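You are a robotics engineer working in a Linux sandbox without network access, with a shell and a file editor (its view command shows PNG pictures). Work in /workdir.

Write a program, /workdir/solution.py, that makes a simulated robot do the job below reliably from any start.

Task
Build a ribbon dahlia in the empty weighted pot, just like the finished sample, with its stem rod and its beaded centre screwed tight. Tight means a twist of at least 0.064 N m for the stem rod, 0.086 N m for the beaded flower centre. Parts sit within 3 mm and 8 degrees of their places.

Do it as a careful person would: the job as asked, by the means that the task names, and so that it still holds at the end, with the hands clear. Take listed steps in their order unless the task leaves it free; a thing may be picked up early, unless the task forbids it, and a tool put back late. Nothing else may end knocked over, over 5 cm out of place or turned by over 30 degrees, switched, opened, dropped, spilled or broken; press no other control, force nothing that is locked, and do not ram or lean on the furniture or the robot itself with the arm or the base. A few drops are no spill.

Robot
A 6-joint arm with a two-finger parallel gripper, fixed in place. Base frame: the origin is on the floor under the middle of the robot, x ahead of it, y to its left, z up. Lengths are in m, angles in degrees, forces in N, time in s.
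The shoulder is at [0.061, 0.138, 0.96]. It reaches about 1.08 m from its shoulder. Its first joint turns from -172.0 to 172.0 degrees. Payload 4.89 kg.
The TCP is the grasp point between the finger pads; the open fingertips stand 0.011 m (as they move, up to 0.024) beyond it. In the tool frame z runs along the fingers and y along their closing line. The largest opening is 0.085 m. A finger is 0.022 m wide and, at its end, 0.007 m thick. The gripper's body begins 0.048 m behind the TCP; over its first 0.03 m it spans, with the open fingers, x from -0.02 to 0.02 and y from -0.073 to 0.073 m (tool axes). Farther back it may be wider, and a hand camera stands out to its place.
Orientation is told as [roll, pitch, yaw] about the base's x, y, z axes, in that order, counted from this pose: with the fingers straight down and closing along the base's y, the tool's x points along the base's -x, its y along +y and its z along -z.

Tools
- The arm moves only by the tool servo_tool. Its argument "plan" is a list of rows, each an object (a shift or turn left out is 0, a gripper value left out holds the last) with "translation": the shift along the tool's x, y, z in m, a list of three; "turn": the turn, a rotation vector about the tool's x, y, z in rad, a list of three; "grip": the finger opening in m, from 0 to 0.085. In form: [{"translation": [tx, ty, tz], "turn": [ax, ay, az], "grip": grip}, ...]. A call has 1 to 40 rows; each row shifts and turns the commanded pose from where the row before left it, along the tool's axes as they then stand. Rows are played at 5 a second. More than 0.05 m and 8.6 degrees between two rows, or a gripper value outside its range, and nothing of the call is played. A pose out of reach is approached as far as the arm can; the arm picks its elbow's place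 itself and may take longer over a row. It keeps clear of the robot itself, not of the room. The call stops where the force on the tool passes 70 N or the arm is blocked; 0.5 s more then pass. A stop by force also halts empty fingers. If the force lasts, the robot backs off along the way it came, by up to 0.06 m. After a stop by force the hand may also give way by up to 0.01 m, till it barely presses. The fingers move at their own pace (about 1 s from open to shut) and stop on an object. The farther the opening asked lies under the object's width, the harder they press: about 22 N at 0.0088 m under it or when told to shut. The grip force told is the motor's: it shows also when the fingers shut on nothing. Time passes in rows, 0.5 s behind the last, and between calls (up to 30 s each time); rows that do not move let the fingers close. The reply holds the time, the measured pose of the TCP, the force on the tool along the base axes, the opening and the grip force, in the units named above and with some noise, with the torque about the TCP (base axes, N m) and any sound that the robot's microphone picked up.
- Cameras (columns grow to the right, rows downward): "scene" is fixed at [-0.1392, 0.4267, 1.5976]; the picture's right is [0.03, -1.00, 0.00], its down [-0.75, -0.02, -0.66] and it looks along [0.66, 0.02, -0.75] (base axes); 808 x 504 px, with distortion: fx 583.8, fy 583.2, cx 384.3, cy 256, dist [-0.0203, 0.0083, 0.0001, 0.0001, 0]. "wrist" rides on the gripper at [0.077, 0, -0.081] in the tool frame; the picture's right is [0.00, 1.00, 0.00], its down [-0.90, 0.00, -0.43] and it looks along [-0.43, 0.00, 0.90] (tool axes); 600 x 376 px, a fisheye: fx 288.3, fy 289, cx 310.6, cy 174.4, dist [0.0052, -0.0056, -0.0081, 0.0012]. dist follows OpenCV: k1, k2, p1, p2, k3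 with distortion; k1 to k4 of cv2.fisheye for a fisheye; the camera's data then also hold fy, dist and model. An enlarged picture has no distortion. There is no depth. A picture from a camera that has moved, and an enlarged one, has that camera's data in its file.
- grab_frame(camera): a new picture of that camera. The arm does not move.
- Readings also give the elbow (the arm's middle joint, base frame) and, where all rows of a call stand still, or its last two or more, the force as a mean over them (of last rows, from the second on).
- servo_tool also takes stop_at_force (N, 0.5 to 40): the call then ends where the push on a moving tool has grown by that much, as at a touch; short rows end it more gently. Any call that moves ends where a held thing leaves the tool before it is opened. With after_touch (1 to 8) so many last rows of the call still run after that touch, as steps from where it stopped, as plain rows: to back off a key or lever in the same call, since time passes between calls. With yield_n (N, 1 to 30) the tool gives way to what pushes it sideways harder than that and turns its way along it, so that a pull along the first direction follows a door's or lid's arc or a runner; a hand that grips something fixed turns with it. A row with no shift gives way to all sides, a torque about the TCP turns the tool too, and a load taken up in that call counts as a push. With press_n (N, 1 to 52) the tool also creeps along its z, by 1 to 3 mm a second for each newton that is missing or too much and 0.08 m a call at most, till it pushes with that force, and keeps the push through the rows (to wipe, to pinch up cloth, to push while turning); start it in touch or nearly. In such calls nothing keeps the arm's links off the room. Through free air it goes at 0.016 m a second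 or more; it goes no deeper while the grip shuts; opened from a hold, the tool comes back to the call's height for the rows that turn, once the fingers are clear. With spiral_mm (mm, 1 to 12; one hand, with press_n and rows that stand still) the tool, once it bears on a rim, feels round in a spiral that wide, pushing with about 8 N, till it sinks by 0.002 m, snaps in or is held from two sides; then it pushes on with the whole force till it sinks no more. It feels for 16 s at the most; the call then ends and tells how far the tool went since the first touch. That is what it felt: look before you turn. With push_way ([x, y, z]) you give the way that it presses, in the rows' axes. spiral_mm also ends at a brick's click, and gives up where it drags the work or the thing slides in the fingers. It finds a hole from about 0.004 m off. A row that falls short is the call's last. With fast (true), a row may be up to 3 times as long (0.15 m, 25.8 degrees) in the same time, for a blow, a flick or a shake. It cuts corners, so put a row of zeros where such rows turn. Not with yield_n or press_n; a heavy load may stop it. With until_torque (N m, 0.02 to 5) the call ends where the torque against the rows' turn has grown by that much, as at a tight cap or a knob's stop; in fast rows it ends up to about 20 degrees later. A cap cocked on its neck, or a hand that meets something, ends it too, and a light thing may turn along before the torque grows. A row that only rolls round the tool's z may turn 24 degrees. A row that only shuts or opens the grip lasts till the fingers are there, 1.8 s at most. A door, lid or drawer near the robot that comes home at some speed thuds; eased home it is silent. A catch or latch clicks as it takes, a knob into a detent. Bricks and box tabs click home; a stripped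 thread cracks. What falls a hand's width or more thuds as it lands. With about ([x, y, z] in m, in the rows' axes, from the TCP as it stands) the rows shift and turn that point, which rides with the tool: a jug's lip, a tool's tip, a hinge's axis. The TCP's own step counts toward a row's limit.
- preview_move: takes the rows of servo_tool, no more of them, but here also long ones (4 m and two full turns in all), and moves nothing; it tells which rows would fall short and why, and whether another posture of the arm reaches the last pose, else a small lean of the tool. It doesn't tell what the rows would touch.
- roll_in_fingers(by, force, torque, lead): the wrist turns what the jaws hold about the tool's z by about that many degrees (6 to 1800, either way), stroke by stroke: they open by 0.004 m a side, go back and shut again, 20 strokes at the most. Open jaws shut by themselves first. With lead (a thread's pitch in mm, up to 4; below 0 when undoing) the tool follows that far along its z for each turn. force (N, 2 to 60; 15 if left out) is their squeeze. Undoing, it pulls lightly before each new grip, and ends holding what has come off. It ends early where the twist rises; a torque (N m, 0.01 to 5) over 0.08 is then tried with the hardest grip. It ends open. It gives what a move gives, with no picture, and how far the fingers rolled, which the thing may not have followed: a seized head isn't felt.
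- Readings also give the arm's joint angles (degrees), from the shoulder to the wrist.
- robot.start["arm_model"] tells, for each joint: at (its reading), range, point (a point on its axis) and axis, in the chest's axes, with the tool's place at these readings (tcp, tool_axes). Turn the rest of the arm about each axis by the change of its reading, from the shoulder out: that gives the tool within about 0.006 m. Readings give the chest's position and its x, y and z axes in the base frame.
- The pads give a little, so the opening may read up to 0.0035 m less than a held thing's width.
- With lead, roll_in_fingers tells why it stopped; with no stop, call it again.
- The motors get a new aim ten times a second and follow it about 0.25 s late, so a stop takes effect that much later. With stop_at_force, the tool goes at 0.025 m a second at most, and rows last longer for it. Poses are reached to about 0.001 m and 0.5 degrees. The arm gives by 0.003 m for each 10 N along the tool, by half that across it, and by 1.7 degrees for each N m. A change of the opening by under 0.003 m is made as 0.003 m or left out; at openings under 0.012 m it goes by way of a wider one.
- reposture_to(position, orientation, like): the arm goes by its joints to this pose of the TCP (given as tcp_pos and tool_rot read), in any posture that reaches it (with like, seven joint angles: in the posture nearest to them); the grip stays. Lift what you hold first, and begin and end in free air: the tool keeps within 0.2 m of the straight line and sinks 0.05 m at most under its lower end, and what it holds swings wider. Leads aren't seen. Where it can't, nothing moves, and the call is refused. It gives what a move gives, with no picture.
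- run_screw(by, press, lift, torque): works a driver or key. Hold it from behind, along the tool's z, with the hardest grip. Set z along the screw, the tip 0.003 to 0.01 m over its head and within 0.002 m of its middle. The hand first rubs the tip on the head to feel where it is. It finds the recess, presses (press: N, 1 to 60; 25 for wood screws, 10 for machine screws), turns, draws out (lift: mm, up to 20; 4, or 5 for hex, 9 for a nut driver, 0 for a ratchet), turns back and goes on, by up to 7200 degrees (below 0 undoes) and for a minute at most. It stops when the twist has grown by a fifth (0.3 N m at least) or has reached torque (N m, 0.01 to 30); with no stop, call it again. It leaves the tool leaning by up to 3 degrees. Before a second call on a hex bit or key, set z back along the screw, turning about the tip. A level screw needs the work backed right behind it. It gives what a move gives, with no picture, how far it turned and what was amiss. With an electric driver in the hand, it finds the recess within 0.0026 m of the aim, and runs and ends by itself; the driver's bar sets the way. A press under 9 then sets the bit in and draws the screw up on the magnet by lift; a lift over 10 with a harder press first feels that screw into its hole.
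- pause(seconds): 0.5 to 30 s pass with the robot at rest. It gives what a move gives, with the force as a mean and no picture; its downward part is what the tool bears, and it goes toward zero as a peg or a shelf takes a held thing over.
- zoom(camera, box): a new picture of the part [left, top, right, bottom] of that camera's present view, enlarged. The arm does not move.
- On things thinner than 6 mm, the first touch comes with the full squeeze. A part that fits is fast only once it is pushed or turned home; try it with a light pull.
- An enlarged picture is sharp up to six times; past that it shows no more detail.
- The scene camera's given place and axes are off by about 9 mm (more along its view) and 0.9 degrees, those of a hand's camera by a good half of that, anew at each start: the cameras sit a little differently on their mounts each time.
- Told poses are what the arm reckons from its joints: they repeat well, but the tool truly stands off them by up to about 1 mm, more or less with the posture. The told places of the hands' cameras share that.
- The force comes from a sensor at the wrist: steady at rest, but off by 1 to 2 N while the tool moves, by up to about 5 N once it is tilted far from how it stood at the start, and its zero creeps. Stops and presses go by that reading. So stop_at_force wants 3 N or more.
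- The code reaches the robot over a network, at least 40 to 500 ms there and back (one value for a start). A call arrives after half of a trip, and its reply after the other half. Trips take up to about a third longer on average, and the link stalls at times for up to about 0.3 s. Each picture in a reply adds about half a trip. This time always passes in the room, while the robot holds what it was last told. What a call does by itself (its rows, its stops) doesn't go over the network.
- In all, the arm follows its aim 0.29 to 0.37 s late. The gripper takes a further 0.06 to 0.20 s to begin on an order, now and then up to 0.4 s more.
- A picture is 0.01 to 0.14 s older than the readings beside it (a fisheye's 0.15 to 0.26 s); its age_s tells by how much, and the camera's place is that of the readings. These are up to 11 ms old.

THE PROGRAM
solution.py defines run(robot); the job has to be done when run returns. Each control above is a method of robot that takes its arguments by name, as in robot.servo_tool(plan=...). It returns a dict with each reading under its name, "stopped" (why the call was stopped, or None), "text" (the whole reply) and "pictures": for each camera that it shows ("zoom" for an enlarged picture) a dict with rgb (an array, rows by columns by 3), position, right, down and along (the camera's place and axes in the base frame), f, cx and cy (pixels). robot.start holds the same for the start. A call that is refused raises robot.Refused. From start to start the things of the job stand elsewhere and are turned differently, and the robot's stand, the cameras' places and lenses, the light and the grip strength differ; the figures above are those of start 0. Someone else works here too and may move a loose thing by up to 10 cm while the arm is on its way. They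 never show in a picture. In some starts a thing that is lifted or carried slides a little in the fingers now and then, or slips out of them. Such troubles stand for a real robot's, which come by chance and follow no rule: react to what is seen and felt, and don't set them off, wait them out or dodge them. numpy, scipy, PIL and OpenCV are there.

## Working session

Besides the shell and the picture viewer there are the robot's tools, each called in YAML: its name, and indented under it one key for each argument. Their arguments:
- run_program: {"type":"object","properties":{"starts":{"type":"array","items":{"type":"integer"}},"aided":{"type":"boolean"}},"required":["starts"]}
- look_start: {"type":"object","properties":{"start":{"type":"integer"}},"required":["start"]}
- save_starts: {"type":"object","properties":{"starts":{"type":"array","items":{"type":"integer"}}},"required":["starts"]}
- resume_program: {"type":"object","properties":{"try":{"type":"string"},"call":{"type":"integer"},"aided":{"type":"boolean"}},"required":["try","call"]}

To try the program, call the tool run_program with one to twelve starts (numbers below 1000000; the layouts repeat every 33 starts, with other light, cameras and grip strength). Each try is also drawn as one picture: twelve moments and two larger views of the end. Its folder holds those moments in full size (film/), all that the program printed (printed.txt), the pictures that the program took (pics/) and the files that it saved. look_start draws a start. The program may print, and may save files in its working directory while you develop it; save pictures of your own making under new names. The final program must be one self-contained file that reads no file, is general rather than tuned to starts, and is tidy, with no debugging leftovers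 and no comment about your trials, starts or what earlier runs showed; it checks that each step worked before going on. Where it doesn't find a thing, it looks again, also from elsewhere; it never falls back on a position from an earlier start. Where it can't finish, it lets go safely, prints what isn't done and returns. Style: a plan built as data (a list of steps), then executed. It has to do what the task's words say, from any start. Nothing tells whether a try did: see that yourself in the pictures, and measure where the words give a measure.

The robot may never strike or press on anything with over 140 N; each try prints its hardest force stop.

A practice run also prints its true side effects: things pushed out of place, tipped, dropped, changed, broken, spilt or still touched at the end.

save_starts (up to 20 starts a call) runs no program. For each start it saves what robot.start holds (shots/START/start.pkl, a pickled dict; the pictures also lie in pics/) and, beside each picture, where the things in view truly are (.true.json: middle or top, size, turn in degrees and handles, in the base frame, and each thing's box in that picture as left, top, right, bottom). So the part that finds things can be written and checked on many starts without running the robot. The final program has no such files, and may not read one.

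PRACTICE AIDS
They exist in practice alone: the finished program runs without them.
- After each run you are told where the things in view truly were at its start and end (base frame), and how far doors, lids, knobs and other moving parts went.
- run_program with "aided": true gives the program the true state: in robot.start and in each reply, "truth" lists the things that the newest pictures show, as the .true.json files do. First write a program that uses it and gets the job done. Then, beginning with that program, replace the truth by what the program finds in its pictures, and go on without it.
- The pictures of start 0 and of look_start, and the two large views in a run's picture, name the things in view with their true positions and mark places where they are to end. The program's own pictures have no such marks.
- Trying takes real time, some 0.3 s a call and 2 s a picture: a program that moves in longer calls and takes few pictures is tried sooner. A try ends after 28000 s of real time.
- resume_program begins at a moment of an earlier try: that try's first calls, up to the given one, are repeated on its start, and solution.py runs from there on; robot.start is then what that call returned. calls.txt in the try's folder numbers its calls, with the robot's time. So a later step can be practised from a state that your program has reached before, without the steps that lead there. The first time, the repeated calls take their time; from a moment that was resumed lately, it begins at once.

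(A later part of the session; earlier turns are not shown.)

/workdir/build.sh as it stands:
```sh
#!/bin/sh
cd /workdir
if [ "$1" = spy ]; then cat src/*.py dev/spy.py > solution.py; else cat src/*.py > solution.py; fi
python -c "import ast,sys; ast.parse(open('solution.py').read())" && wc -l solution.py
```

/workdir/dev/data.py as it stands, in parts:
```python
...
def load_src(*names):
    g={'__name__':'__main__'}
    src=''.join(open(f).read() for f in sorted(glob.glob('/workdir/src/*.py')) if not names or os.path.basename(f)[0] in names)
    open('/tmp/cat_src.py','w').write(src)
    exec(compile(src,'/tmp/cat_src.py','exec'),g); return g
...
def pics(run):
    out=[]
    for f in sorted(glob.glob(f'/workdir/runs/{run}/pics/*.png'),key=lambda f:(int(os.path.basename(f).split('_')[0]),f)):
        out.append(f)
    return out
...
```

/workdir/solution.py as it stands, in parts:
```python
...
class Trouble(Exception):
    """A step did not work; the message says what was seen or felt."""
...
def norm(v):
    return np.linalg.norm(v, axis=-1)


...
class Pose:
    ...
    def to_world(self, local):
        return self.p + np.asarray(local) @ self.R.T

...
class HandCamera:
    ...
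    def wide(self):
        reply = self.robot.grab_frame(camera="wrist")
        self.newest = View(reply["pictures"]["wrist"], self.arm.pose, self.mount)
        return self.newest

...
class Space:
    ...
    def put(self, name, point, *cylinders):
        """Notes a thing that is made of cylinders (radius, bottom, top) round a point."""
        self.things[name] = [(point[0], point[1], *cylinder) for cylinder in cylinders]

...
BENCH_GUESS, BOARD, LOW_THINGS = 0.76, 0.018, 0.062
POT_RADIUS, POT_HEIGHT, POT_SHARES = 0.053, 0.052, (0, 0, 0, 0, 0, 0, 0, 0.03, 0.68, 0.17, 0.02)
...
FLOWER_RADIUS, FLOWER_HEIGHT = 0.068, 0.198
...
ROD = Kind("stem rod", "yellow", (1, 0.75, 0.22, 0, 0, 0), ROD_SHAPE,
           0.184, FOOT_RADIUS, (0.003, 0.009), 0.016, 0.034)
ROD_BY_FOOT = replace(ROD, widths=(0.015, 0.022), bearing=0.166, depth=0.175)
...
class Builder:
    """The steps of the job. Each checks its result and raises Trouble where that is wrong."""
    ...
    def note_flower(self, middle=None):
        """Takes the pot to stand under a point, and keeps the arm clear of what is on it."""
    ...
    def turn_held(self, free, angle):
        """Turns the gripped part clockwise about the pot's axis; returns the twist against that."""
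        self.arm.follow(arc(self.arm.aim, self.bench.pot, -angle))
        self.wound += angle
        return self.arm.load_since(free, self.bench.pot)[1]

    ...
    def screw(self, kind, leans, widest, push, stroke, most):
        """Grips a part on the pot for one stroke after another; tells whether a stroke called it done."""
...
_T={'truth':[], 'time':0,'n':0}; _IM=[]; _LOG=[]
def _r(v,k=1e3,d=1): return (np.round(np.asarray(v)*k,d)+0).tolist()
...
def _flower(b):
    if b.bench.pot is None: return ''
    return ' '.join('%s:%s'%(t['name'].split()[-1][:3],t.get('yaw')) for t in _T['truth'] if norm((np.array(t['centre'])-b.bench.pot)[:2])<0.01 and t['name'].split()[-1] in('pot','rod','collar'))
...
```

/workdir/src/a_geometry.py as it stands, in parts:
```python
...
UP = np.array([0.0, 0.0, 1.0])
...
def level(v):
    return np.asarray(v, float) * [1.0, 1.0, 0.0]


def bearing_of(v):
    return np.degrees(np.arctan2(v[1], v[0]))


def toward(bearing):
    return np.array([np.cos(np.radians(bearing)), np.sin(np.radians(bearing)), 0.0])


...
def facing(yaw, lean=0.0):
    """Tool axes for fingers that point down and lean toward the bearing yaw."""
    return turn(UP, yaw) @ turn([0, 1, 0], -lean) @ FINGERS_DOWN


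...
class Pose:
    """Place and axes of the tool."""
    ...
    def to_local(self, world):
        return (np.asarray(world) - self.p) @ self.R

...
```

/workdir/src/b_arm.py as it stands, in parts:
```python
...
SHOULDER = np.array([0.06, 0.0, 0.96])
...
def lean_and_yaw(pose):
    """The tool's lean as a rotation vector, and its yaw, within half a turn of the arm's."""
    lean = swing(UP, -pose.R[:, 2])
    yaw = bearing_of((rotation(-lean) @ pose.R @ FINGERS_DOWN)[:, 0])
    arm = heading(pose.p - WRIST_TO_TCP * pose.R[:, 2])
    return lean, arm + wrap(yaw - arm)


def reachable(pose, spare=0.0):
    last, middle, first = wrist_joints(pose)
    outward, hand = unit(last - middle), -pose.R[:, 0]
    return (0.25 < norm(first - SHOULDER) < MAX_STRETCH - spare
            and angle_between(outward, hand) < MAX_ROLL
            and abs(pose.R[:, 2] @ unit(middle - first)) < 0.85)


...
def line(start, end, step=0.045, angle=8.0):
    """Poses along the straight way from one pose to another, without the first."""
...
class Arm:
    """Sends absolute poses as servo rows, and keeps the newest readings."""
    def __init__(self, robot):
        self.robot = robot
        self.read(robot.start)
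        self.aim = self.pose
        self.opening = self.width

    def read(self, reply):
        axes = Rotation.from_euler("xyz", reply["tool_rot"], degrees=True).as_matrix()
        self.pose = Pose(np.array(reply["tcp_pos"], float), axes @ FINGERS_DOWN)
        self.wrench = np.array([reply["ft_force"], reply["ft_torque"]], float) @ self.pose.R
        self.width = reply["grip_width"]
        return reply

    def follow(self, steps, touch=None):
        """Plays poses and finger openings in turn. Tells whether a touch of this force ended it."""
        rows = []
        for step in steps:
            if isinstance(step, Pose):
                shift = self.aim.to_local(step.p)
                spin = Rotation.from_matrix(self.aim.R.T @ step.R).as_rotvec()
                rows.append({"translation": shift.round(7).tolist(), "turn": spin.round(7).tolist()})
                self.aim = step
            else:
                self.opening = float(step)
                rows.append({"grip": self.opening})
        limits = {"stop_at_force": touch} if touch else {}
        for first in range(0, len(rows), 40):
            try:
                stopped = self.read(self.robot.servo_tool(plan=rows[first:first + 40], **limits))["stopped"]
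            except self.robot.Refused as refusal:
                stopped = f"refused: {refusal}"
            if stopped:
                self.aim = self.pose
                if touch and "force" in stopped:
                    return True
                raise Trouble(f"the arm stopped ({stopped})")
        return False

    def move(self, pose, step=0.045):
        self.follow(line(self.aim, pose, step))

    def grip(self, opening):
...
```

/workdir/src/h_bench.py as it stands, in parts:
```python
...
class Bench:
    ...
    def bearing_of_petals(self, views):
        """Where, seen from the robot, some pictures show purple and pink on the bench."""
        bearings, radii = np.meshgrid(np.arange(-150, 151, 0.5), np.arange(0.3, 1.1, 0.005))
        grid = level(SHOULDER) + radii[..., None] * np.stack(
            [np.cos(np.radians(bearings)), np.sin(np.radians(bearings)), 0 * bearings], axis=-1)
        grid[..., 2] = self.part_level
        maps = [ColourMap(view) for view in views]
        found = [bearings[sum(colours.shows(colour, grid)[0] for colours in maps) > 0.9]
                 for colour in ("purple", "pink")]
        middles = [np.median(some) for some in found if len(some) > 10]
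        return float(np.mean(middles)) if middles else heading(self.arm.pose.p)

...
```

run_program:
  starts: [100,104,107,117]
  aided: true

```text
start 100: the program ran to its end; ended at 805 s after 477 calls; force stops 0; side effects: none; picture: runs/021_start100/film.png
truly, at the start (base frame, m): weighted pot middle [0.71, 0.587, 0.786], turned -41.0 degrees; stem sleeve middle [0.712, 0.413, 0.789], turned -45.0 degrees; leaf collar middle [0.804, 0.306, 0.785], turned -45.0 degrees; stem sleeve middle [0.748, 0.377, 0.789], turned -45.0 degrees; leaf collar middle [0.88, 0.298, 0.785], turned -45.0 degrees; calyx middle [0.47, 0.657, 0.785], turned 175.0 degrees; largest petal ring middle [0.449, 0.811, 0.785], turned -42.0 degrees; large petal ring middle [0.589, 0.732, 0.787], turned -112.0 degrees; medium petal ring middle [0.798, 0.461, 0.789], turned -45.0 degrees; small petal ring middle [0.889, 0.385, 0.79], turned -45.0 degrees; smallest petal ring middle [0.378, 0.697, 0.776], turned -167.0 degrees; stem rod middle [0.971, 0.318, 0.862], turned -45.0 degrees; beaded flower centre middle [0.882, 0.229, 0.792], turned -45.0 degrees
truly, at the end (base frame, m): weighted pot middle [0.711, 0.587, 0.786], turned -42.0 degrees; leaf collar middle [0.711, 0.587, 0.855], turned 149.0 degrees; leaf collar middle [0.711, 0.587, 0.891], turned 42.0 degrees; largest petal ring middle [0.711, 0.587, 0.919], turned -85.0 degrees; large petal ring middle [0.711, 0.587, 0.935], turned -123.0 degrees; medium petal ring middle [0.798, 0.461, 0.789], turned -45.0 degrees; small petal ring middle [0.889, 0.385, 0.79], turned -45.0 degrees; smallest petal ring middle [0.378, 0.697, 0.776], turned -167.0 degrees; stem rod middle [0.711, 0.587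, 0.896], turned 56.0 degrees; beaded flower centre middle [0.882, 0.229, 0.792], turned -45.0 degrees; finished dahlia middle [0.901, 0.62, 0.884], turned -54.0 degrees; stem parts board middle [0.84, 0.364, 0.769], turned -45.0 degrees; petal board middle [0.495, 0.739, 0.769], turned -42.0 degrees; ribbon petal middle [0.823, 0.839, 0.762], its own corners [[0.814, 0.847, 0.761], [0.821, 0.83, 0.762], [0.831, 0.836, 0.761], [0.825, 0.849, 0.761]], 100% lying open; ribbon flower middle [0.724, 0.857, 0.775], turned -45.0 degrees; ribbon petal middle [0.867, 0.832, 0.763], its own corners [[0.859, 0.844, 0.761], [0.861, 0.824, 0.763], [0.873, 0.821, 0.763], [0.873, 0.843, 0.761]], 100% lying open
c470 !! [470 t797] stopped in row 1: the held thing left the tool; the commanded pose is now the measured one [] [0.7114, 0.5849, 1.0183] [-0.2, 
c470 slide the large petal ring on the rod: the arm stopped (stopped in row 1: the held thing left the tool; the commanded pose is now the measur
c473 slide the large petal ring on the rod: the arm cannot get there
c474 slide the large petal ring on the rod: the arm cannot get there
c475 slide the large petal ring on the rod: the arm cannot get there
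c476 slide the large petal ring on the rod: the arm cannot get there
c477 Not done: slide the large petal ring on the rod; slide the medium petal ring on the rod; slide the small petal ring on the rod; slide the sm

start 104: the program ran to its end; ended at 823 s after 528 calls; force stops 0; side effects: dh medium is still touched; picture: runs/021_start104/film.png
truly, at the start (base frame, m): weighted pot middle [0.662, 0.663, 0.786], turned -50.0 degrees; stem sleeve middle [0.663, 0.469, 0.789], turned -43.0 degrees; leaf collar middle [0.759, 0.366, 0.785], turned -43.0 degrees; stem sleeve middle [0.7, 0.435, 0.789], turned -43.0 degrees; leaf collar middle [0.836, 0.361, 0.785], turned -43.0 degrees; calyx middle [0.493, 0.639, 0.785], turned 45.0 degrees; largest petal ring middle [0.359, 0.914, 0.785], turned 21.0 degrees; large petal ring middle [0.556, 0.757, 0.787], turned 29.0 degrees; medium petal ring middle [0.747, 0.521, 0.789], turned -43.0 degrees; small petal ring middle [0.841, 0.448, 0.79], turned -43.0 degrees; smallest petal ring middle [0.4, 0.69, 0.789], turned 150.0 degrees; stem rod middle [0.925, 0.385, 0.862], turned -43.0 degrees; beaded flower centre middle [0.841, 0.293, 0.792], turned -43.0 degrees
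truly, at the end (base frame, m): weighted pot middle [0.664, 0.662, 0.786], turned -66.0 degrees; stem sleeve middle [0.664, 0.663, 0.837], turned -26.0 degrees; leaf collar middle [0.663, 0.662, 0.855], turned 150.0 degrees; leaf collar middle [0.664, 0.662, 0.891], turned -135.0 degrees; largest petal ring middle [0.663, 0.663, 0.919], turned -5.0 degrees; large petal ring middle [0.664, 0.662, 0.935], turned 19.0 degrees; medium petal ring middle [0.716, 0.464, 0.839], turned -45.0 degrees; small petal ring middle [0.841, 0.448, 0.79], turned -43.0 degrees; smallest petal ring middle [0.4, 0.69, 0.789], turned 150.0 degrees; stem rod middle [0.664, 0.662, 0.896], turned 15.0 degrees; beaded flower centre middle [0.841, 0.293, 0.792], turned -43.0 degrees; stem parts board middle [0.793, 0.425, 0.769], turned -43.0 degrees; ribbon offcut middle [0.936, 0.585, 0.761], its own corners [[0.918, 0.581, 0.762], [0.936, 0.571, 0.762], [0.949, 0.592, 0.761], [0.942, 0.596, 0.761]], 100% lying open; sponge middle [0.972, 0.506, 0.776]; finished dahlia middle [0.858, 0.701, 0.884], turned -42.0 degrees; hot glue stick middle [1.063, 0.575, 0.767], turned 45.0 degrees
c508 slide the medium petal ring on the rod: the medium petal ring is no longer where it was
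c524 slide the medium petal ring on the rod: the arm cannot hold the medium petal ring over the pot in this grip
c525 slide the medium petal ring on the rod: the arm cannot hold the medium petal ring over the pot in this grip
c526 slide the medium petal ring on the rod: the arm cannot hold the medium petal ring over the pot in this grip
c527 slide the medium petal ring on the rod: the arm cannot hold the medium petal ring over the pot in this grip
c528 Not done: slide the medium petal ring on the rod; slide the small petal ring on the rod; slide the smallest petal ring on the rod; set the b

start 107: the program ran to its end; ended at 1189 s after 717 calls; force stops 0; side effects: none; picture: runs/021_start107/film.png
truly, at the start (base frame, m): weighted pot middle [0.578, 0.644, 0.786], turned -53.0 degrees; stem sleeve middle [0.621, 0.49, 0.789], turned -47.0 degrees; leaf collar middle [0.708, 0.38, 0.785], turned -47.0 degrees; stem sleeve middle [0.655, 0.454, 0.789], turned -47.0 degrees; leaf collar middle [0.784, 0.369, 0.785], turned -47.0 degrees; calyx middle [0.413, 0.604, 0.77], turned -103.0 degrees; largest petal ring middle [0.357, 0.864, 0.785], turned 37.0 degrees; large petal ring middle [0.442, 0.735, 0.787], turned -49.0 degrees; medium petal ring middle [0.709, 0.536, 0.789], turned -47.0 degrees; small petal ring middle [0.797, 0.455, 0.79], turned -47.0 degrees; smallest petal ring middle [0.296, 0.695, 0.78], turned -29.0 degrees; stem rod middle [0.875, 0.385, 0.862], turned -47.0 degrees; beaded flower centre middle [0.784, 0.3, 0.792], turned -47.0 degrees; petal board middle [0.362, 0.781, 0.769], turned -49.0 degrees
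truly, at the end (base frame, m): weighted pot middle [0.58, 0.644, 0.786], turned -59.0 degrees; stem sleeve middle [0.58, 0.644, 0.837], turned -21.0 degrees; leaf collar middle [0.58, 0.645, 0.855], turned -50.0 degrees; leaf collar middle [0.58, 0.644, 0.891], turned 43.0 degrees; largest petal ring middle [0.58, 0.644, 0.92], turned 9.0 degrees; large petal ring middle [0.58, 0.645, 0.935], turned -71.0 degrees; medium petal ring middle [0.581, 0.644, 0.95], turned -41.0 degrees; small petal ring middle [0.58, 0.645, 0.965], turned -33.0 degrees; smallest petal ring middle [0.58, 0.643, 0.977], turned -91.0 degrees; stem rod middle [0.58, 0.644, 0.896], turned 113.0 degrees; beaded flower centre middle [0.58, 0.644, 0.993], turned 82.0 degrees; stem parts board middle [0.746, 0.436, 0.769], turned -47.0 degrees
c493 slide the smallest petal ring on the rod: the smallest petal ring sticks on the rod
c513 slide the smallest petal ring on the rod: the smallest petal ring sticks on the rod
c519 slide the smallest petal ring on the rod: the pot is not where it was
c717 The dahlia is built.

start 117: the program ran to its end; ended at 1108 s after 650 calls; force stops 0; side effects: none; picture: runs/021_start117/film.png
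truly, at the start (base frame, m): weighted pot middle [0.543, 0.683, 0.786], turned -62.0 degrees; stem sleeve middle [0.565, 0.519, 0.789], turned -43.0 degrees; leaf collar middle [0.659, 0.415, 0.785], turned -43.0 degrees; stem sleeve middle [0.601, 0.484, 0.789], turned -43.0 degrees; leaf collar middle [0.736, 0.408, 0.785], turned -43.0 degrees; calyx middle [0.239, 0.732, 0.767], turned -16.0 degrees; largest petal ring middle [0.297, 0.918, 0.785], turned 147.0 degrees; large petal ring middle [0.39, 0.79, 0.787], turned -47.0 degrees; medium petal ring middle [0.649, 0.57, 0.789], turned -43.0 degrees; small petal ring middle [0.742, 0.495, 0.79], turned -43.0 degrees; smallest petal ring middle [0.188, 0.802, 0.777], turned -66.0 degrees; stem rod middle [0.825, 0.43, 0.862], turned -43.0 degrees; beaded flower centre middle [0.74, 0.34, 0.792], turned -43.0 degrees
truly, at the end (base frame, m): weighted pot middle [0.547, 0.683, 0.786], turned -69.0 degrees; stem sleeve middle [0.548, 0.682, 0.837], turned -35.0 degrees; leaf collar middle [0.548, 0.683, 0.855], turned -56.0 degrees; leaf collar middle [0.547, 0.683, 0.891], turned 41.0 degrees; largest petal ring middle [0.547, 0.683, 0.92], turned 119.0 degrees; large petal ring middle [0.548, 0.683, 0.935], turned -66.0 degrees; medium petal ring middle [0.548, 0.682, 0.95], turned -39.0 degrees; small petal ring middle [0.547, 0.683, 0.965], turned -29.0 degrees; smallest petal ring middle [0.546, 0.682, 0.977], turned -168.0 degrees; stem rod middle [0.547, 0.683, 0.896], turned 115.0 degrees; beaded flower centre middle [0.547, 0.683, 0.993], turned 96.0 degrees; stem parts board middle [0.693, 0.473, 0.769], turned -43.0 degrees
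c650 The dahlia is built.
```

```bash
cd /workdir; cat > dev/brief.sh <<'E'
#!/bin/sh
# brief log: steps, troubles, twists, grasp, weak fits
for r in "$@"; do echo "#### $r"; awk '/ su /{ if ($5+0<0.55) print substr($0,1,150); next } /touch/{next} /lifted/{next} {print substr($0,1,260)}' /workdir/runs/$r/log.txt; done
E
chmod +x dev/brief.sh; dev/brief.sh 021_start100 | head -60; tail -22 runs/021_start100/log.txt | cut -c1-190; echo; tail -22 runs/021_start104/log.txt | cut -c1-190
```

```text
#### 021_start100
== find the empty pot (call 1, t 0) 
   mount [4.8, 0.8, -6.3] [-0.74, 0.19, -0.23] pot [711.1, 585.1, 812.4] bearing 42.25 {'sample': [0.909, 0.611], 'rod': [0.971, 0.306], 'flower': [0.711, 0.585]}
== stand the stem rod in the pot (call 33, t 49) pot:-41.0
   grasp stem rod turned 0 lean 20
   hold moved 2.3 stem rod width 0.0059 held [-5.2, -0.1, -6.5] [-0.35, 0.0, -0.94]
   fast True calls 8 depth 0.8
== screw the stem rod down (call 72, t 130) pot:-41.0 rod:-102.0
   twists to 2220 160:30/7 150:15/3 150:24/4 150:-13/5 150:-1/5 150:48/4 150:-4/5 150:1/7 150:40/5 150:54/5 150:25/5 150:39/5 150:19/5 150:42/5 110:48/6
== tighten the stem rod (call 221, t 406) pot:-42.0 rod:71.0
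   twists to 2256 8:51/10 3:104/11 3:43/11 8:50/9 8:109/9 3:346/8 3:233/9
== slide the stem sleeve on the rod (call 242, t 436) pot:-42.0 rod:56.0
   grasp stem sleeve turned 0 lean 25
   felt True calls 1 depth 8.9
== slide the leaf collar on the rod (call 269, t 482) pot:-42.0 rod:56.0
   grasp leaf collar turned -30 lean -10
   felt True calls 9 depth 11.1
== slide the stem sleeve on the rod (call 302, t 542) pot:-42.0 col:149.0 rod:56.0
   grasp stem sleeve turned 0 lean -10
   felt True calls 1 depth 8.5
== slide the leaf collar on the rod (call 331, t 592) pot:-42.0 col:149.0 rod:56.0
   grasp leaf collar turned -60 lean 5
   felt True calls 12 depth 11.2
== slide the calyx on the rod (call 368, t 650) pot:-42.0 col:149.0 col:42.0 rod:56.0
   grasp calyx turned 0 lean 5
   felt True calls 10 depth 11.7
== slide the largest petal ring on the rod (call 404, t 703) pot:-42.0 col:149.0 col:42.0 rod:56.0
   grasp largest petal ring turned 0 lean 5
    56 sight_mouth c419 su 0.50 top [713.3, 584.9, 988.4] tilt 0.1 off [1.9, -0.8, 0.0] | calyx d[-2.3, 2.1] z[0.898, 0.913] tilt 0
   felt True calls 12 depth 10.0
== slide the large petal ring on the rod (call 441, t 758) pot:-42.0 col:149.0 col:42.0 rod:56.0
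   grasp large petal ring turned 0 lean 5
   hold moved 4.1 large petal ring width 0.0152 held [0.1, -0.9, 21.1] [-0.09, 0.0, -1.0]
!! [470 t797] stopped in row 1: the held thing left the tool; the commanded pose is now the measured one [] [0.7114, 0.5849, 1.0183] [-0.2, 0.0, 0.8] 0.0
slide the large petal ring on the rod: the arm stopped (stopped in row 1: the held thing left the tool; the commanded pose is now the measured one)
== slide the large petal ring on the rod (call 473, t 800) pot:-42.0 col:149.0 col:42.0 rod:56.0
slide the large petal ring on the rod: the arm cannot get there
== slide the large petal ring on the rod (call 474, t 801) pot:-42.0 col:149.0 col:42.0 rod:56.0
slide the large petal ring on the rod: the arm cannot get there
== slide the large petal ring on the rod (call 475, t 802) pot:-42.0 col:149.0 col:42.0 rod:56.0
slide the large petal ring on the rod: the arm cannot get there
== slide the large petal ring on the rod (call 476, t 803) pot:-42.0 col:149.0 col:42.0 rod:56.0
slide the large petal ring on the rod: the arm cannot get there
Not done: slide the large petal ring on the rod; slide the medium petal ring on the rod; slide the small petal ring on the rod; slide the smallest petal ring on the rod; set the beaded centre on the rod; screw the beaded centre down; tighten the beaded centre;
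    58 see_on_pot  c441 su 0.94 top [711.6, 585.3, 926.6] tilt 0.2 off [-1.7, 0.4, 0.3] | largest peta d[-0.6, 1.7] z[0.913, 0.926] tilt 0
== slide the large petal ring on the rod (call 441, t 758) pot:-42.0 col:149.0 col:42.0 rod:56.0
    60 inspect     c447 su 0.94 top [590.5, 729.8, 791.8] tilt 0.3 off [-0.7, 1.6, 0.4] | large petal  d[-1.5, 2.2] z[0.778, 0.796] tilt 0
   grasp large petal ring turned 0 lean 5
    62 take        c453 su 0.93 top [590.0, 729.7, 792.8] tilt 0.3 off [-0.4, -0.1, 1.0] | large petal  d[-1.0, 2.3] z[0.778, 0.796] tilt 0
   lifted width 0.0156 held [0.0, 0.0, 17.1] [-0.09, 0.0, -1.0]
    63 sight_mouth c458 su 0.66 top [713.0, 584.9, 988.4] tilt 0.1 off [1.4, -0.4, 0.0] | largest peta d[-2.0, 2.1] z[0.913, 0.926] tilt 0
    64 check_hold  c460 su 0.62 top [712.9, 583.5, 1012.4] tilt 2.2 off [0.7, -0.6, -4.0] | large petal  d[-0.9, 1.5] z[0.996, 1.017] tilt 1
   hold moved 4.1 large petal ring width 0.0152 held [0.1, -0.9, 21.1] [-0.09, 0.0, -1.0]
    65 check_hold  c463 su 0.63 top [712.8, 584.8, 1015.7] tilt 0.9 off [-0.4, -0.4, -0.1] | large petal  d[-0.8, 2.2] z[1.0, 1.021] tilt 1
    [466] touch [0.7106, 0.585, 1.0232]
!! [470 t797] stopped in row 1: the held thing left the tool; the commanded pose is now the measured one [] [0.7114, 0.5849, 1.0183] [-0.2, 0.0, 0.8] 0.0
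slide the large petal ring on the rod: the arm stopped (stopped in row 1: the held thing left the tool; the commanded pose is now the measured one)
== slide the large petal ring on the rod (call 473, t 800) pot:-42.0 col:149.0 col:42.0 rod:56.0
slide the large petal ring on the rod: the arm cannot get there
== slide the large petal ring on the rod (call 474, t 801) pot:-42.0 col:149.0 col:42.0 rod:56.0
slide the large petal ring on the rod: the arm cannot get there
== slide the large petal ring on the rod (call 475, t 802) pot:-42.0 col:149.0 col:42.0 rod:56.0
slide the large petal ring on the rod: the arm cannot get there
== slide the large petal ring on the rod (call 476, t 803) pot:-42.0 col:149.0 col:42.0 rod:56.0
slide the large petal ring on the rod: the arm cannot get there
Not done: slide the large petal ring on the rod; slide the medium petal ring on the rod; slide the small petal ring on the rod; slide the smallest petal ring on the rod; set the beaded centr

    63 sight_mouth c486 su 0.65 top [664.3, 663.2, 988.2] tilt 0.1 off [0.8, -0.4, 0.0] | largest peta d[-1.3, -0.2] z[0.913, 0.926] tilt 0
    64 check_hold  c488 su 0.64 top [664.4, 664.1, 1017.0] tilt 2.7 off [-0.9, 0.6, 0.8] | large petal  d[0.6, -1.1] z[1.002, 1.021] tilt 0
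   felt True calls 1 depth 8.5
    65 see_on_pot  c498 su 0.93 top [663.8, 663.5, 939.0] tilt 0.2 off [-0.4, 0.3, -0.2] | large petal  d[0.2, -1.5] z[0.926, 0.944] tilt 0
== slide the medium petal ring on the rod (call 498, t 780) pot:-66.0 col:150.0 col:-135.0 rod:15.0
    67 inspect     c504 su 0.88 top [746.1, 523.2, 791.8] tilt 0.7 off [-1.0, -0.7, 0.6] | medium petal d[0.9, -2.2] z[0.778, 0.8] tilt 0
   grasp medium petal ring turned 0 lean 10
    69 take        c508 su 0.03 top [747.8, 521.3, 792.3] tilt 0.4 off [1.8, -1.9, 0.5] | medium petal d[-30.8, -57.3] z[0.778, 0.8] tilt 0
slide the medium petal ring on the rod: the medium petal ring is no longer where it was
== slide the medium petal ring on the rod (call 509, t 797) pot:-66.0 col:150.0 col:-135.0 rod:15.0
    70 inspect     c515 su 0.90 top [716.3, 466.2, 790.8] tilt 0.7 off [1.3, 1.4, -0.4] | medium petal d[0.7, -2.2] z[0.778, 0.8] tilt 0
   grasp medium petal ring turned 50 lean -10
    72 take        c521 su 0.90 top [716.2, 465.8, 792.2] tilt 0.0 off [-0.1, -0.5, 1.4] | medium petal d[0.8, -1.8] z[0.778, 0.8] tilt 0
   lifted width 0.016 held [-0.3, 0.0, 20.1] [0.17, 0.0, -0.99]
slide the medium petal ring on the rod: the arm cannot hold the medium petal ring over the pot in this grip
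== slide the medium petal ring on the rod (call 525, t 820) pot:-66.0 col:150.0 col:-135.0 rod:15.0
slide the medium petal ring on the rod: the arm cannot hold the medium petal ring over the pot in this grip
== slide the medium petal ring on the rod (call 526, t 821) pot:-66.0 col:150.0 col:-135.0 rod:15.0
slide the medium petal ring on the rod: the arm cannot hold the medium petal ring over the pot in this grip
== slide the medium petal ring on the rod (call 527, t 822) pot:-66.0 col:150.0 col:-135.0 rod:15.0
slide the medium petal ring on the rod: the arm cannot hold the medium petal ring over the pot in this grip
Not done: slide the medium petal ring on the rod; slide the small petal ring on the rod; slide the smallest petal ring on the rod; set the beaded centre on the rod; screw the beaded centre d
```

```bash
cd /workdir; grep -h "twists\|^== [st][ci]\|^== slide the stem sl\|fast\|^== look" runs/021_start{104,107,117}/log.txt | cut -c1-330; grep -h "felt" runs/021_start{104,107,117}/log.txt | awk '{printf "%s/%s ",$4,$6}'; echo; grep -n -A32 "== slide the smallest" runs/021_start107/log.txt | cut -c1-170 | head -50
```

```text
   fast True calls 7 depth 1.5
== screw the stem rod down (call 69, t 114) pot:-51.0 rod:-89.0
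   twists to 2220 120:-28/5 130:-59/4 130:-41/5 130:-70/3 130:6/4 130:-11/4 130:-13/3 130:-55/3 130:-26/3 130:-46/2 130:-26/5 130:-37/3 130:-58/3 130:-18/2 130:-26/4 130:-0/3 130:24/3 20:59/4
== tighten the stem rod (call 255, t 414) pot:-66.0 rod:15.0
   twists to 2231 8:316/10 3:264/10
== slide the stem sleeve on the rod (call 271, t 437) pot:-66.0 rod:15.0
== slide the stem sleeve on the rod (call 339, t 544) pot:-66.0 col:150.0 rod:15.0
   fast True calls 7 depth 2.0
== screw the stem rod down (call 68, t 123) pot:-54.0 rod:-140.0
   twists to 2220 260:40/6 280:5/4 280:16/5 280:20/5 280:-0/6 280:25/3 280:5/3 280:49/4
== tighten the stem rod (call 148, t 314) pot:-55.0 rod:134.0
   twists to 2237 8:131/9 3:128/9 3:138/10 3:198/10
== slide the stem sleeve on the rod (call 165, t 340) pot:-55.0 rod:118.0
== slide the stem sleeve on the rod (call 231, t 441) pot:-55.0 col:-46.0 rod:118.0
   fast True calls 7 depth 4.0
== screw the beaded centre down (call 597, t 956) pot:-56.0 col:-46.0 col:47.0 rod:117.0
   twists to 2060 280:25/5 280:30/4 280:6/3 280:19/3 280:25/4 280:26/4 280:5/4 100:31/4
== tighten the beaded centre (call 674, t 1134) pot:-57.0 col:-47.0 col:46.0 rod:116.0
   twists to 2202 8:15/11 8:5/9 8:24/9 8:5/9 8:35/10 8:15/9 8:5/9 8:25/9 8:26/9 8:25/9 8:25/9 8:26/9 8:56/9 3:37/9 8:67/8 3:86/9 3:87/9 3:98/8 3:117/9 3:127/9 3:117/8 3:137/8 3:157/8 3:166/9
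== look the flower over and clear the hand (call 712, t 1180) pot:-59.0 col:-50.0 col:43.0 rod:113.0
   fast True calls 8 depth 2.8
== screw the stem rod down (call 83, t 143) pot:-63.0 rod:-155.0
   twists to 2220 280:9/7 280:10/3 280:25/4 280:16/5 280:31/4 280:11/3 280:-29/5 260:51/5
== tighten the stem rod (call 161, t 328) pot:-64.0 rod:138.0
   twists to 2243 8:141/10 3:126/10 3:215/11 3:122/11 3:273/10 3:282/11
== slide the stem sleeve on the rod (call 181, t 356) pot:-65.0 rod:120.0
== slide the stem sleeve on the rod (call 237, t 447) pot:-65.0 col:-51.0 rod:120.0
   fast True calls 8 depth 3.0
== screw the beaded centre down (call 531, t 878) pot:-66.0 col:-52.0 col:44.0 rod:119.0
   twists to 2060 280:17/6 280:14/3 280:19/6 280:25/3 280:10/5 280:35/4 280:-0/3 100:19/4
== tighten the beaded centre (call 610, t 1057) pot:-68.0 col:-55.0 col:41.0 rod:116.0
   twists to 2193 8:0/11 8:10/11 8:10/11 8:10/10 8:-10/11 8:10/10 8:10/11 8:0/10 8:-0/11 8:20/11 8:-0/10 8:20/11 8:50/11 8:91/11 3:90/11 3:100/11 3:121/11 3:131/10 3:141/11 3:150/10 3:181/10
== look the flower over and clear the hand (call 645, t 1099) pot:-69.0 col:-56.0 col:41.0 rod:115.0
10/11.1 6/9.1 1/8.4 1/8.9 9/9.4 11/9.5 1/8.5 9/10.8 1/8.9 8/10.4 1/8.9 1/8.7 11/12.1 9/12.1 8/9.8 1/8.8 11/8.0 11/8.6 1/8.8 1/8.7 1/8.7 9/10.7 8/9.7 9/9.3 6/9.5 1/8.7 1/7.9 1/7.6 9/10.0 
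114:== slide the smallest petal ring on the rod (call 455, t 767) pot:-55.0 col:-46.0 col:47.0 rod:118.0
115-    81 inspect     c461 su 0.82 top [294.0, 692.7, 779.3] tilt 57.2 off [4.4, 5.4, -11.7] | smallest pet d[1.0, 1.3] z[0.742, 0.816] tilt 57
116-   grasp smallest petal ring turned -20 lean -25
117-    83 take        c466 su 0.98 top [294.4, 693.3, 779.1] tilt 57.9 off [0.4, 0.6, -0.2] | smallest pet d[0.6, 0.7] z[0.742, 0.816] tilt 57
118-   lifted width 0.0525 held [-2.8, 0.0, 17.3] [0.42, 0.0, -0.91]
119-    84 sight_mouth c471 su 0.62 top [580.0, 642.8, 988.0] tilt 0.0 off [-0.5, -0.3, 0.0] | small petal  d[-1.0, 1.2] z[0.952, 0.976] tilt 0
120-    85 check_hold  c473 su 0.85 top [581.2, 640.7, 1013.2] tilt 16.9 off [0.9, -0.9, -2.8] | smallest pet d[-1.2, 0.3] z[1.002, 1.025] tilt 0
121-   hold moved 5.5 smallest petal ring width 0.0525 held [-5.1, -0.3, 19.3] [0.67, 0.02, -0.74]
122-    86 check_hold  c478 su 0.82 top [579.6, 642.6, 1016.2] tilt 0.6 off [0.1, -0.2, 0.2] | smallest pet d[-0.6, 0.4] z[0.996, 1.039] tilt 17
123-    [481] touch [0.5871, 0.6373, 1.0168]
124-   felt True calls 11 depth 8.0
125-    [492] touch [0.5889, 0.6358, 1.0093]
126-    [493] touch [0.5888, 0.6359, 1.0092]
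127-slide the smallest petal ring on the rod: the smallest petal ring sticks on the rod
128:== slide the smallest petal ring on the rod (call 495, t 820) pot:-55.0 col:-46.0 col:47.0 rod:118.0
129-    87 sight_mouth c497 su 0.49 top [579.6, 643.2, 988.0] tilt 0.0 off [-0.4, 0.4, 0.0] | small petal  d[-0.6, 0.8] z[0.952, 0.976] tilt 0
130-    88 check_hold  c499 su 0.86 top [580.1, 643.2, 1015.6] tilt 0.3 off [0.4, 0.4, -0.3] | smallest pet d[-1.1, -0.2] z[0.995, 1.037] tilt 17
131-    [501] touch [0.5855, 0.6361, 1.0171]
132-   felt True calls 11 depth 8.6
133-    [512] touch [0.5869, 0.6337, 1.0091]
134-    [513] touch [0.5864, 0.6337, 1.009]
135-slide the smallest petal ring on the rod: the smallest petal ring sticks on the rod
136:== slide the smallest petal ring on the rod (call 515, t 841) pot:-55.0 col:-46.0 col:47.0 rod:118.0
137-    89 sight_mouth c517 su 0.39 top [579.5, 642.9, 988.0] tilt 0.0 off [0.0, -0.3, 0.0] | small petal  d[-0.5, 1.1] z[0.952, 0.976] tilt 0
138-    90 sight_mouth c519 su 0.45 top [579.6, 643.1, 988.0] tilt 0.0 off [0.0, -0.1, 0.0] | small petal  d[-0.6, 0.9] z[0.952, 0.976] tilt 0
139-slide the smallest petal ring on the rod: the pot is not where it was
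140:== slide the smallest petal ring on the rod (call 542, t 868) pot:-55.0 col:-46.0 col:47.0 rod:118.0
141-    91 sight_mouth c544 su 0.59 top [580.8, 642.0, 988.0] tilt 0.0 off [1.3, -1.2, 0.0] | small petal  d[-1.8, 2.0] z[0.952, 0.976] tilt 0
142-    92 check_hold  c546 su 0.87 top [47.7, 439.6, 1213.7] tilt 52.7 off [0.3, 1.3, -2.0] | smallest pet d[0.3, -1.6] z[1.186, 1.247] tilt 36
143-   hold moved 2.4 smallest petal ring width 0.0525 held [-6.2, -0.1, 21.4] [0.68, 0.03, -0.73]
144-   felt True calls 1 depth 8.8
145-    93 see_on_pot  c557 su 0.94 top [580.2, 642.7, 977.9] tilt 0.1 off [-0.6, 0.7, 0.0] | smallest pet d[-1.2, 0.3] z[0.965, 0.988] tilt 0
146-== set the beaded centre on the rod (call 557, t 894) pot:-55.0 col:-46.0 col:47.0 rod:118.0
147-    95 inspect     c563 su 0.73 top [785.9, 299.1, 806.4] tilt 3.9 off [-3.0, 0.9, 0.4] | beaded flowe d[-1.9, 0.9] z[0.778, 0.806] tilt 0
148-   grasp beaded centre turned 0 lean 0
149-    97 take        c567 su 0.75 top [785.3, 298.7, 806.6] tilt 1.9 off [-0.5, -0.3, 0.2] | beaded flowe d[-1.3, 1.3] z[0.778, 0.806] tilt 0
150-   lifted width 0.0243 held [0.0, 0.0, 5.6] [0.0, 0.0, -1.0]
151-    98 sight_mouth c572 su 0.78 top [580.0, 643.0, 988.0] tilt 0.0 off [-0.2, 0.3, 0.0] | smallest pet d[-1.0, 0.0] z[0.965, 0.988] tilt 0
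152-    99 check_hold  c574 su 0.57 top [581.4, 643.4, 1028.6] tilt 3.4 off [0.7, -0.4, -0.6] | beaded flowe d[-0.4, 0.6] z[1.001, 1.029] tilt 0
153-    [581] touch [0.5791, 0.6434, 1.0189]
154-    [582] touch [0.5787, 0.6429, 1.0209]
155-   fast True calls 7 depth 4.0
156-== screw the beaded centre down (call 597, t 956) pot:-56.0 col:-46.0 col:47.0 rod:117.0
157-   100 see_on_pot  c601 su 0.57 top [579.9, 642.9, 1013.0] tilt 0.2 off [-0.1, -0.1, 0.8] | beaded flowe d[-0.9, 1.1] z[0.984, 1.012] tilt 0
158-   twists to 2060 280:25/5 280:30/4 280:6/3 280:19/3 280:25/4 280:26/4 280:5/4 100:31/4
159-   102 see_on_pot  c674 su 0.56 top [580.3, 642.3, 1006.6] tilt 0.1 off [0.4, -0.6, -0.7] | beaded flowe d[-1.3, 0.7] z[0.979, 1.007] tilt 0
160-== tighten the beaded centre (call 674, t 1134) pot:-57.0 col:-47.0 col:46.0 rod:116.0
161-   twists to 2202 8:15/11 8:5/9 8:24/9 8:5/9 8:35/10 8:15/9 8:5/9 8:25/9 8:26/9 8:25/9 8:25/9 8:26/9 8:56/9 3:37/9 8:67/8 3:86/9 3:87/9 3:98/8 3:117/9 3:127/9 3:117/8
162-== look the flower over and clear the hand (call 712, t 1180) pot:-59.0 col:-50.0 col:43.0 rod:113.0
163-   104 see_on_pot  c716 su 0.59 top [581.3, 643.4, 1006.4] tilt 0.1 off [1.0, 1.1, -0.6] | beaded flowe d[-1.3, 0.6] z[0.979, 1.007] tilt 0
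```

```bash
cd /workdir; sed -n 1,22p runs/021_start104/log.txt | cut -c1-200; sed -n 250,275p runs/021_start104/calls.txt | tr '\n' ';'; echo; sed -n 540,552p runs/021_start107/calls.txt | tr '\n' ';'; ls runs/021_start107/pics | grep -c png;  ls runs/021_start107/film
```

```text
== find the empty pot (call 1, t 0) 
   mount [-1.9, -3.0, 6.3] [-0.19, 0.06, 0.25] pot [662.5, 664.0, 812.2] bearing 52.5 {'sample': [0.859, 0.706], 'rod': [0.923, 0.386], 'flower': [0.662, 0.664]}
== stand the stem rod in the pot (call 33, t 45) pot:-50.0
     9 inspect     c39 su 0.81 top [926.0, 385.8, 953.9] tilt 0.1 off [5.1, 0.1, -8.3] | stem rod d[-1.0, -0.8] z[0.77, 0.954] tilt 0
   grasp stem rod turned 10 lean 15
    11 take        c43 su 0.82 top [925.8, 385.8, 953.9] tilt 0.2 off [-0.2, 0.0, 0.0] | stem rod d[-0.8, -0.8] z[0.77, 0.954] tilt 0
   lifted width 0.006 held [-4.0, 0.0, -6.8] [-0.26, 0.0, -0.97]
    12 sight_mouth c48 su 0.95 top [662.4, 663.6, 812.2] tilt 0.0 off [-0.1, -0.4, 0.0] | weighted pot d[-0.4, -0.6] z[0.76, 0.812] tilt 0
    13 check_hold  c50 su 0.61 top [661.4, 663.0, 851.6] tilt 0.2 off [0.4, -0.3, 0.9] | weighted pot d[0.6, 0.0] z[0.76, 0.812] tilt 0
    [55] touch [0.6623, 0.6618, 0.9864]
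    [56] touch [0.6623, 0.6613, 0.9865]
   fast True calls 7 depth 1.5
== screw the stem rod down (call 69, t 114) pot:-51.0 rod:-89.0
    14 see_on_pot  c73 su 0.66 top [662.3, 664.2, 993.8] tilt 0.1 off [-0.1, 0.6, -0.1] | stem rod d[-0.3, -1.2] z[0.81, 0.994] tilt 0
   twists to 2220 120:-28/5 130:-59/4 130:-41/5 130:-70/3 130:6/4 130:-11/4 130:-13/3 130:-55/3 130:-26/3 130:-46/2 130:-26/5 130:-37/3 130:-58/3 130:-18/2 130:-26/4 130:-0/3 130:24/3 20:59/4
    16 see_on_pot  c255 su 0.62 top [663.3, 663.2, 988.9] tilt 0.0 off [1.0, -1.0, 0.7] | stem rod d[-0.3, -1.2] z[0.804, 0.988] tilt 0
== tighten the stem rod (call 255, t 414) pot:-66.0 rod:15.0
   twists to 2231 8:316/10 3:264/10
== slide the stem sleeve on the rod (call 271, t 437) pot:-66.0 rod:15.0
    18 inspect     c277 su 0.96 top [663.4, 470.3, 800.4] tilt 0.2 off [0.7, 0.9, 0.2] | stem sleeve d[-0.4, -1.3] z[0.778, 0.8] tilt 0
   grasp stem sleeve turned 0 lean 25
    20 take        c280 su 0.95 top [662.4, 469.8, 801.0] tilt 0.0 off [-0.9, -0.5, 0.6] | stem sleeve d[0.6, -0.8] z[0.778, 0.8] tilt 0
250 405.7 s servo_tool;251 407.1 s servo_tool;252 410.6 s servo_tool;253 410.6 s zoom;254 413.6 s servo_tool;255 413.6 s zoom;256 417.7 s servo_tool;257 420.6 s servo_tool;258 422.8 s servo_tool;259 423.7 s servo_tool;260 424.6 s servo_tool;261 425.4 s servo_tool;262 426.3 s servo_tool;263 427.6 s servo_tool;264 428.4 s servo_tool;265 429.3 s servo_tool;266 430.2 s servo_tool;267 431.1 s servo_tool;268 432.1 s servo_tool;269 433.6 s servo_tool;270 435.7 s servo_tool;271 436.9 s servo_tool;272 441.2 s servo_tool;273 441.3 s grab_frame;274 442.6 s servo_tool;275 442.7 s zoom;
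540 867.5 s servo_tool;541 867.5 s grab_frame;542 867.6 s zoom;543 872.6 s servo_tool;544 872.7 s zoom;545 873.8 s servo_tool;546 873.9 s zoom;547 875.0 s servo_tool;548 880.1 s servo_tool;549 881.1 s servo_tool;550 882.9 s servo_tool;551 884.0 s servo_tool;552 885.8 s servo_tool;144
00_0s.png
01_38s.png
02_98s.png
03_130s.png
04_204s.png
05_285s.png
06_393s.png
07_547s.png
08_752s.png
09_881s.png
10_1035s.png
11_1189s.png
```

```bash
cd /workdir; python - <<'E'
import pickle,numpy as np,sys
sys.path.insert(0,'dev')
from data import *
globals().update(load_src())
log=pickle.load(open('runs/021_start107/log.pkl','rb'))
for w,vs,top,ax,su in log:
    for c,p,R,eye,axes in vs:
        if 515<c<560:
            l,y=lean_and_yaw(Pose(p,R)); print(c,w,p.round(3),np.degrees(l).round(0),round(y),reachable(Pose(p,R)))
for f in pics('021_start107'):
    n=int(os.path.basename(f).split('_')[0])
    if 500<n<570: d=json.load(open(f[:-4]+'.json')); print(os.path.basename(f),np.round(d['position'],3),np.round(d['along'],2))
E
sed -n 518,545p runs/021_start107/calls.txt | tr '\n' ';'
```

```text
517 sight_mouth [0.533 0.589 1.044] [32. 28. -0.] -48 True
519 sight_mouth [0.634 0.681 1.043] [35. 25. -0.] -46 True
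544 sight_mouth [0.049 0.43  1.233] [10.  1. -0.] 92 True
546 check_hold [0.048 0.43  1.234] [10.  1. -0.] 92 True
555 see_on_pot [0.581 0.642 1.038] [-0. -0.  0.] 6 True
557 see_on_pot [0.581 0.643 1.038] [ 0. -0.  0.] 77 True
501_zoom.png [0.563 0.567 1.12 ] [ 0.1   0.42 -0.9 ]
503_wrist.png [0.221 0.656 0.957] [ 0.38  0.19 -0.9 ]
505_zoom.png [0.221 0.654 0.957] [ 0.39  0.19 -0.9 ]
507_zoom.png [0.297 0.611 0.957] [-0.04  0.43 -0.9 ]
512_zoom.png [0.185 0.596 0.863] [ 0.64  0.56 -0.54]
518_zoom.png [0.518 0.6   1.149] [ 0.01 -0.01 -1.  ]
520_zoom.png [0.556 0.658 1.139] [ 0.   -0.01 -1.  ]
525_zoom.png [0.584 0.637 1.146] [-0.23  0.17 -0.96]
544_zoom.png [0.626 0.673 1.155] [-0.12  0.29 -0.95]
546_zoom.png [0.583 0.636 1.145] [-0.18  0.23 -0.96]
565_zoom.png [0.532 0.588 1.156] [-0.19  0.23 -0.95]
567_zoom.png [0.626 0.673 1.155] [-0.13  0.29 -0.95]
518 845.8 s servo_tool;519 845.8 s zoom;520 846.9 s servo_tool;521 848.0 s servo_tool;522 854.2 s servo_tool;523 854.3 s grab_frame;524 854.4 s zoom;525 856.8 s servo_tool;526 856.9 s grab_frame;527 856.9 s zoom;528 859.4 s servo_tool;529 859.4 s grab_frame;530 859.5 s zoom;531 861.9 s servo_tool;532 862.2 s grab_frame;533 862.3 s zoom;534 864.8 s servo_tool;535 864.8 s grab_frame;536 864.9 s zoom;537 866.3 s servo_tool;538 866.4 s grab_frame;539 866.5 s zoom;540 867.5 s servo_tool;541 867.5 s grab_frame;542 867.6 s zoom;543 872.6 s servo_tool;544 872.7 s zoom;545 873.8 s servo_tool;
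```

```bash
cd /workdir; cat > dev/res.py <<'E'

def _builder(robot,pot,mount,sample,stack=(),wound=0.0):
    b=Builder.__new__(Builder); st=robot.start
    robot.start=dict(st,pictures={}); Builder.__init__(b,robot); robot.start=st
    b.camera.mount=np.array([*np.array(mount[0])*1e-3,*np.radians(mount[1])]); b.camera.wide()
    b.bench.pot=np.array(pot)*1e-3; b.bench.height=b.bench.pot[2]-POT_HEIGHT; b.space.floor=b.bench.height+LOW_THINGS
    b.bench.bearing=bearing_of(b.bench.pot-SHOULDER)+5
    b.space.put('sample',sample,(FLOWER_RADIUS+0.01,0.0,b.bench.pot[2]+FLOWER_HEIGHT))
    b.stack=list(stack); b.wound=wound; b.note_flower(); _T['b']=b
    return b
E
sed -i 's/        found = \[bearings\[sum(colours.shows(colour, grid)\[0\] for colours in maps) > 0.9\]/        found = [bearings[sum((colours.shows(colour, grid)[0] for colours in maps), 0 * bearings) > 0.9]/' src/h_bench.py
cat src/a_geometry.py src/b_arm.py > solution.py; cat >> solution.py <<'E'

def run(robot):
    arm=Arm(robot); arm.opening=0.0
    print(arm.pose.p,lean_and_yaw(arm.pose))
    b0=lean_and_yaw(arm.pose)[1]
    for b in (b0+30,b0+45,b0+60,b0+30,b0):
        goal=Pose(level(SHOULDER)+0.45*toward(b)+1.23*UP,facing(b,10))
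        rows=[]
        for step in line(arm.aim,goal)+[goal]:
            rows.append({"translation":arm.aim.to_local(step.p).round(7).tolist(),"turn":Rotation.from_matrix(arm.aim.R.T@step.R).as_rotvec().round(7).tolist()}); arm.aim=step
        r=arm.read(robot.servo_tool(plan=rows))
        print(round(b),goal.p.round(3),arm.pose.p,r['stopped'],r['joint angles'] if 'joint angles' in r else '',[l for l in r['text'].split('\n') if not l.startswith(('time','tcp','tool_rot','ft_','grip','finger','chest','joint','elbow'))])
E
```

```text
(no output)
```

resume_program:
  try: "021_start107"
  call: 531

```text
start 107: the program ran to its end; ended at 871 s after 5 calls; force stops 0; side effects: dh smallest is still touched; picture: runs/022_start107/film.png
truly, at the start (base frame, m): weighted pot middle [0.578, 0.644, 0.786], turned -53.0 degrees; stem sleeve middle [0.621, 0.49, 0.789], turned -47.0 degrees; leaf collar middle [0.708, 0.38, 0.785], turned -47.0 degrees; stem sleeve middle [0.655, 0.454, 0.789], turned -47.0 degrees; leaf collar middle [0.784, 0.369, 0.785], turned -47.0 degrees; calyx middle [0.413, 0.604, 0.77], turned -103.0 degrees; largest petal ring middle [0.357, 0.864, 0.785], turned 37.0 degrees; large petal ring middle [0.442, 0.735, 0.787], turned -49.0 degrees; medium petal ring middle [0.709, 0.536, 0.789], turned -47.0 degrees; small petal ring middle [0.797, 0.455, 0.79], turned -47.0 degrees; smallest petal ring middle [0.296, 0.695, 0.78], turned -29.0 degrees; stem rod middle [0.875, 0.385, 0.862], turned -47.0 degrees; beaded flower centre middle [0.784, 0.3, 0.792], turned -47.0 degrees; petal board middle [0.362, 0.781, 0.769], turned -49.0 degrees
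truly, at the end (base frame, m): weighted pot middle [0.579, 0.644, 0.786], turned -55.0 degrees; leaf collar middle [0.579, 0.644, 0.855], turned -46.0 degrees; leaf collar middle [0.579, 0.644, 0.891], turned 47.0 degrees; largest petal ring middle [0.579, 0.644, 0.919], turned 14.0 degrees; large petal ring middle [0.579, 0.644, 0.935], turned -66.0 degrees; medium petal ring middle [0.58, 0.643, 0.95], turned -34.0 degrees; small petal ring middle [0.579, 0.644, 0.964], turned -26.0 degrees; smallest petal ring middle [0.428, 0.273, 1.212], turned -17.0 degrees; stem rod middle [0.579, 0.644, 0.896], turned 118.0 degrees; beaded flower centre middle [0.784, 0.3, 0.792], turned -47.0 degrees
[0.344  0.3493 1.2315] (array([ 0.13760353, -0.09900579,  0.        ]), np.float64(51.34242588175026))
81 [0.128 0.445 1.23 ] [0.128  0.4442 1.2294] None [62.1, -13.4, 0.0, 92.0, 88.1, 86.8, -18.9] []
96 [0.01  0.447 1.23 ] [0.0106 0.4462 1.2293] None [77.1, -13.3, 0.0, 91.8, 87.8, 86.8, -19.1] []
111 [-0.104  0.419  1.23 ] [0.0081 0.4457 1.2292] None [77.4, -13.4, 0.0, 91.9, 87.9, 86.7, -19.3] ["out of reach, approached as far as the arm can: row 1 (row 1: the arm would meet the robot's body; short by 0.037 m and 5.0 degrees)"]
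81 [0.128 0.445 1.23 ] [0.2384 0.4124 1.2294] None [47.6, -13.3, 0.0, 91.9, 88.1, 87.0, -18.9] []
51 [0.341 0.351 1.23 ] [0.4213 0.2683 1.23  ] None [17.5, -13.3, 0.0, 91.8, 88.2, 86.9, -19.2] []
```

```bash
cd /workdir; python - <<'E'
p='src/b_arm.py'; s=open(p).read()
a=s.index('        limits = {"stop_at_force"'); b=s.index('    def move(self')
s=s[:a]+'''        limits = {"stop_at_force": touch} if touch else {}
        for first in range(0, len(rows), 40):
            try:
                reply = self.read(self.robot.servo_tool(plan=rows[first:first + 40], **limits))
            except self.robot.Refused as refusal:
                self.aim = self.pose
                raise Trouble(f"the arm refused a move ({refusal})") from refusal
            if reply["stopped"] or "out of reach" in reply["text"]:
                miss, self.aim = norm(self.aim.p - self.pose.p), self.pose
                if touch and "force" in (reply["stopped"] or ""):
                    return True
                if reply["stopped"] or miss > 0.01 or first + 40 < len(rows):
                    raise Trouble(f"the arm did not get there ({reply['stopped'] or 'out of reach'})")
        return False

'''+s[b:]
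open(p,'w').write(s)
E
./build.sh spy; cat dev/res.py >> solution.py; cat >> solution.py <<'E'

def _run(robot):
    b=_builder(robot,[663.3,663.2,812.2],([-1.9,-3.0,6.3],[-0.19,0.06,0.25]),[0.859,0.706],[ROD],2220); arm=b.arm
    def prev(goal):
        r=robot.preview_move(plan=[{"translation":arm.aim.to_local(goal.p).tolist(),"turn":Rotation.from_matrix(arm.aim.R.T@goal.R).as_rotvec().tolist()}])
        return r['text']
    print('P',prev(Pose(level(SHOULDER)+0.6*toward(120)+0.85*UP,facing(110,0)))[:400])
    for r,z,lean in ((0.55,0.85,0),(0.7,0.82,0),(0.7,0.82,35),(0.85,0.82,10),(0.56,1.23,10),(0.63,1.23,10)):
        print('P',r,z,lean,[bb for bb in range(75,126,10) if 'body' in prev(Pose(level(SHOULDER)+r*toward(bb)+z*UP,facing(bb,lean)))])
    def stroke(free,angle):
        for piece in (0,3,3,3,3,3,3,3,3,0,0,-2,-2,-2,-2,-2,-2,-2,-2,-2,-2):
            tw=b.turn_held(free,piece); f=arm.pose.R@(arm.wrench-free)[0]
            print('T',piece,'%.0f'%(tw*1e3),_r(f,1),_r(arm.pose.to_world([0,0,0.024])-b.bench.pot),'%.1f'%lean_and_yaw(arm.pose)[1],arm.width,_flower(b))
        return True
    b.screw(ROD_BY_FOOT,(35,),60,11.0,stroke,60)
E
```

```text
1721 solution.py
```

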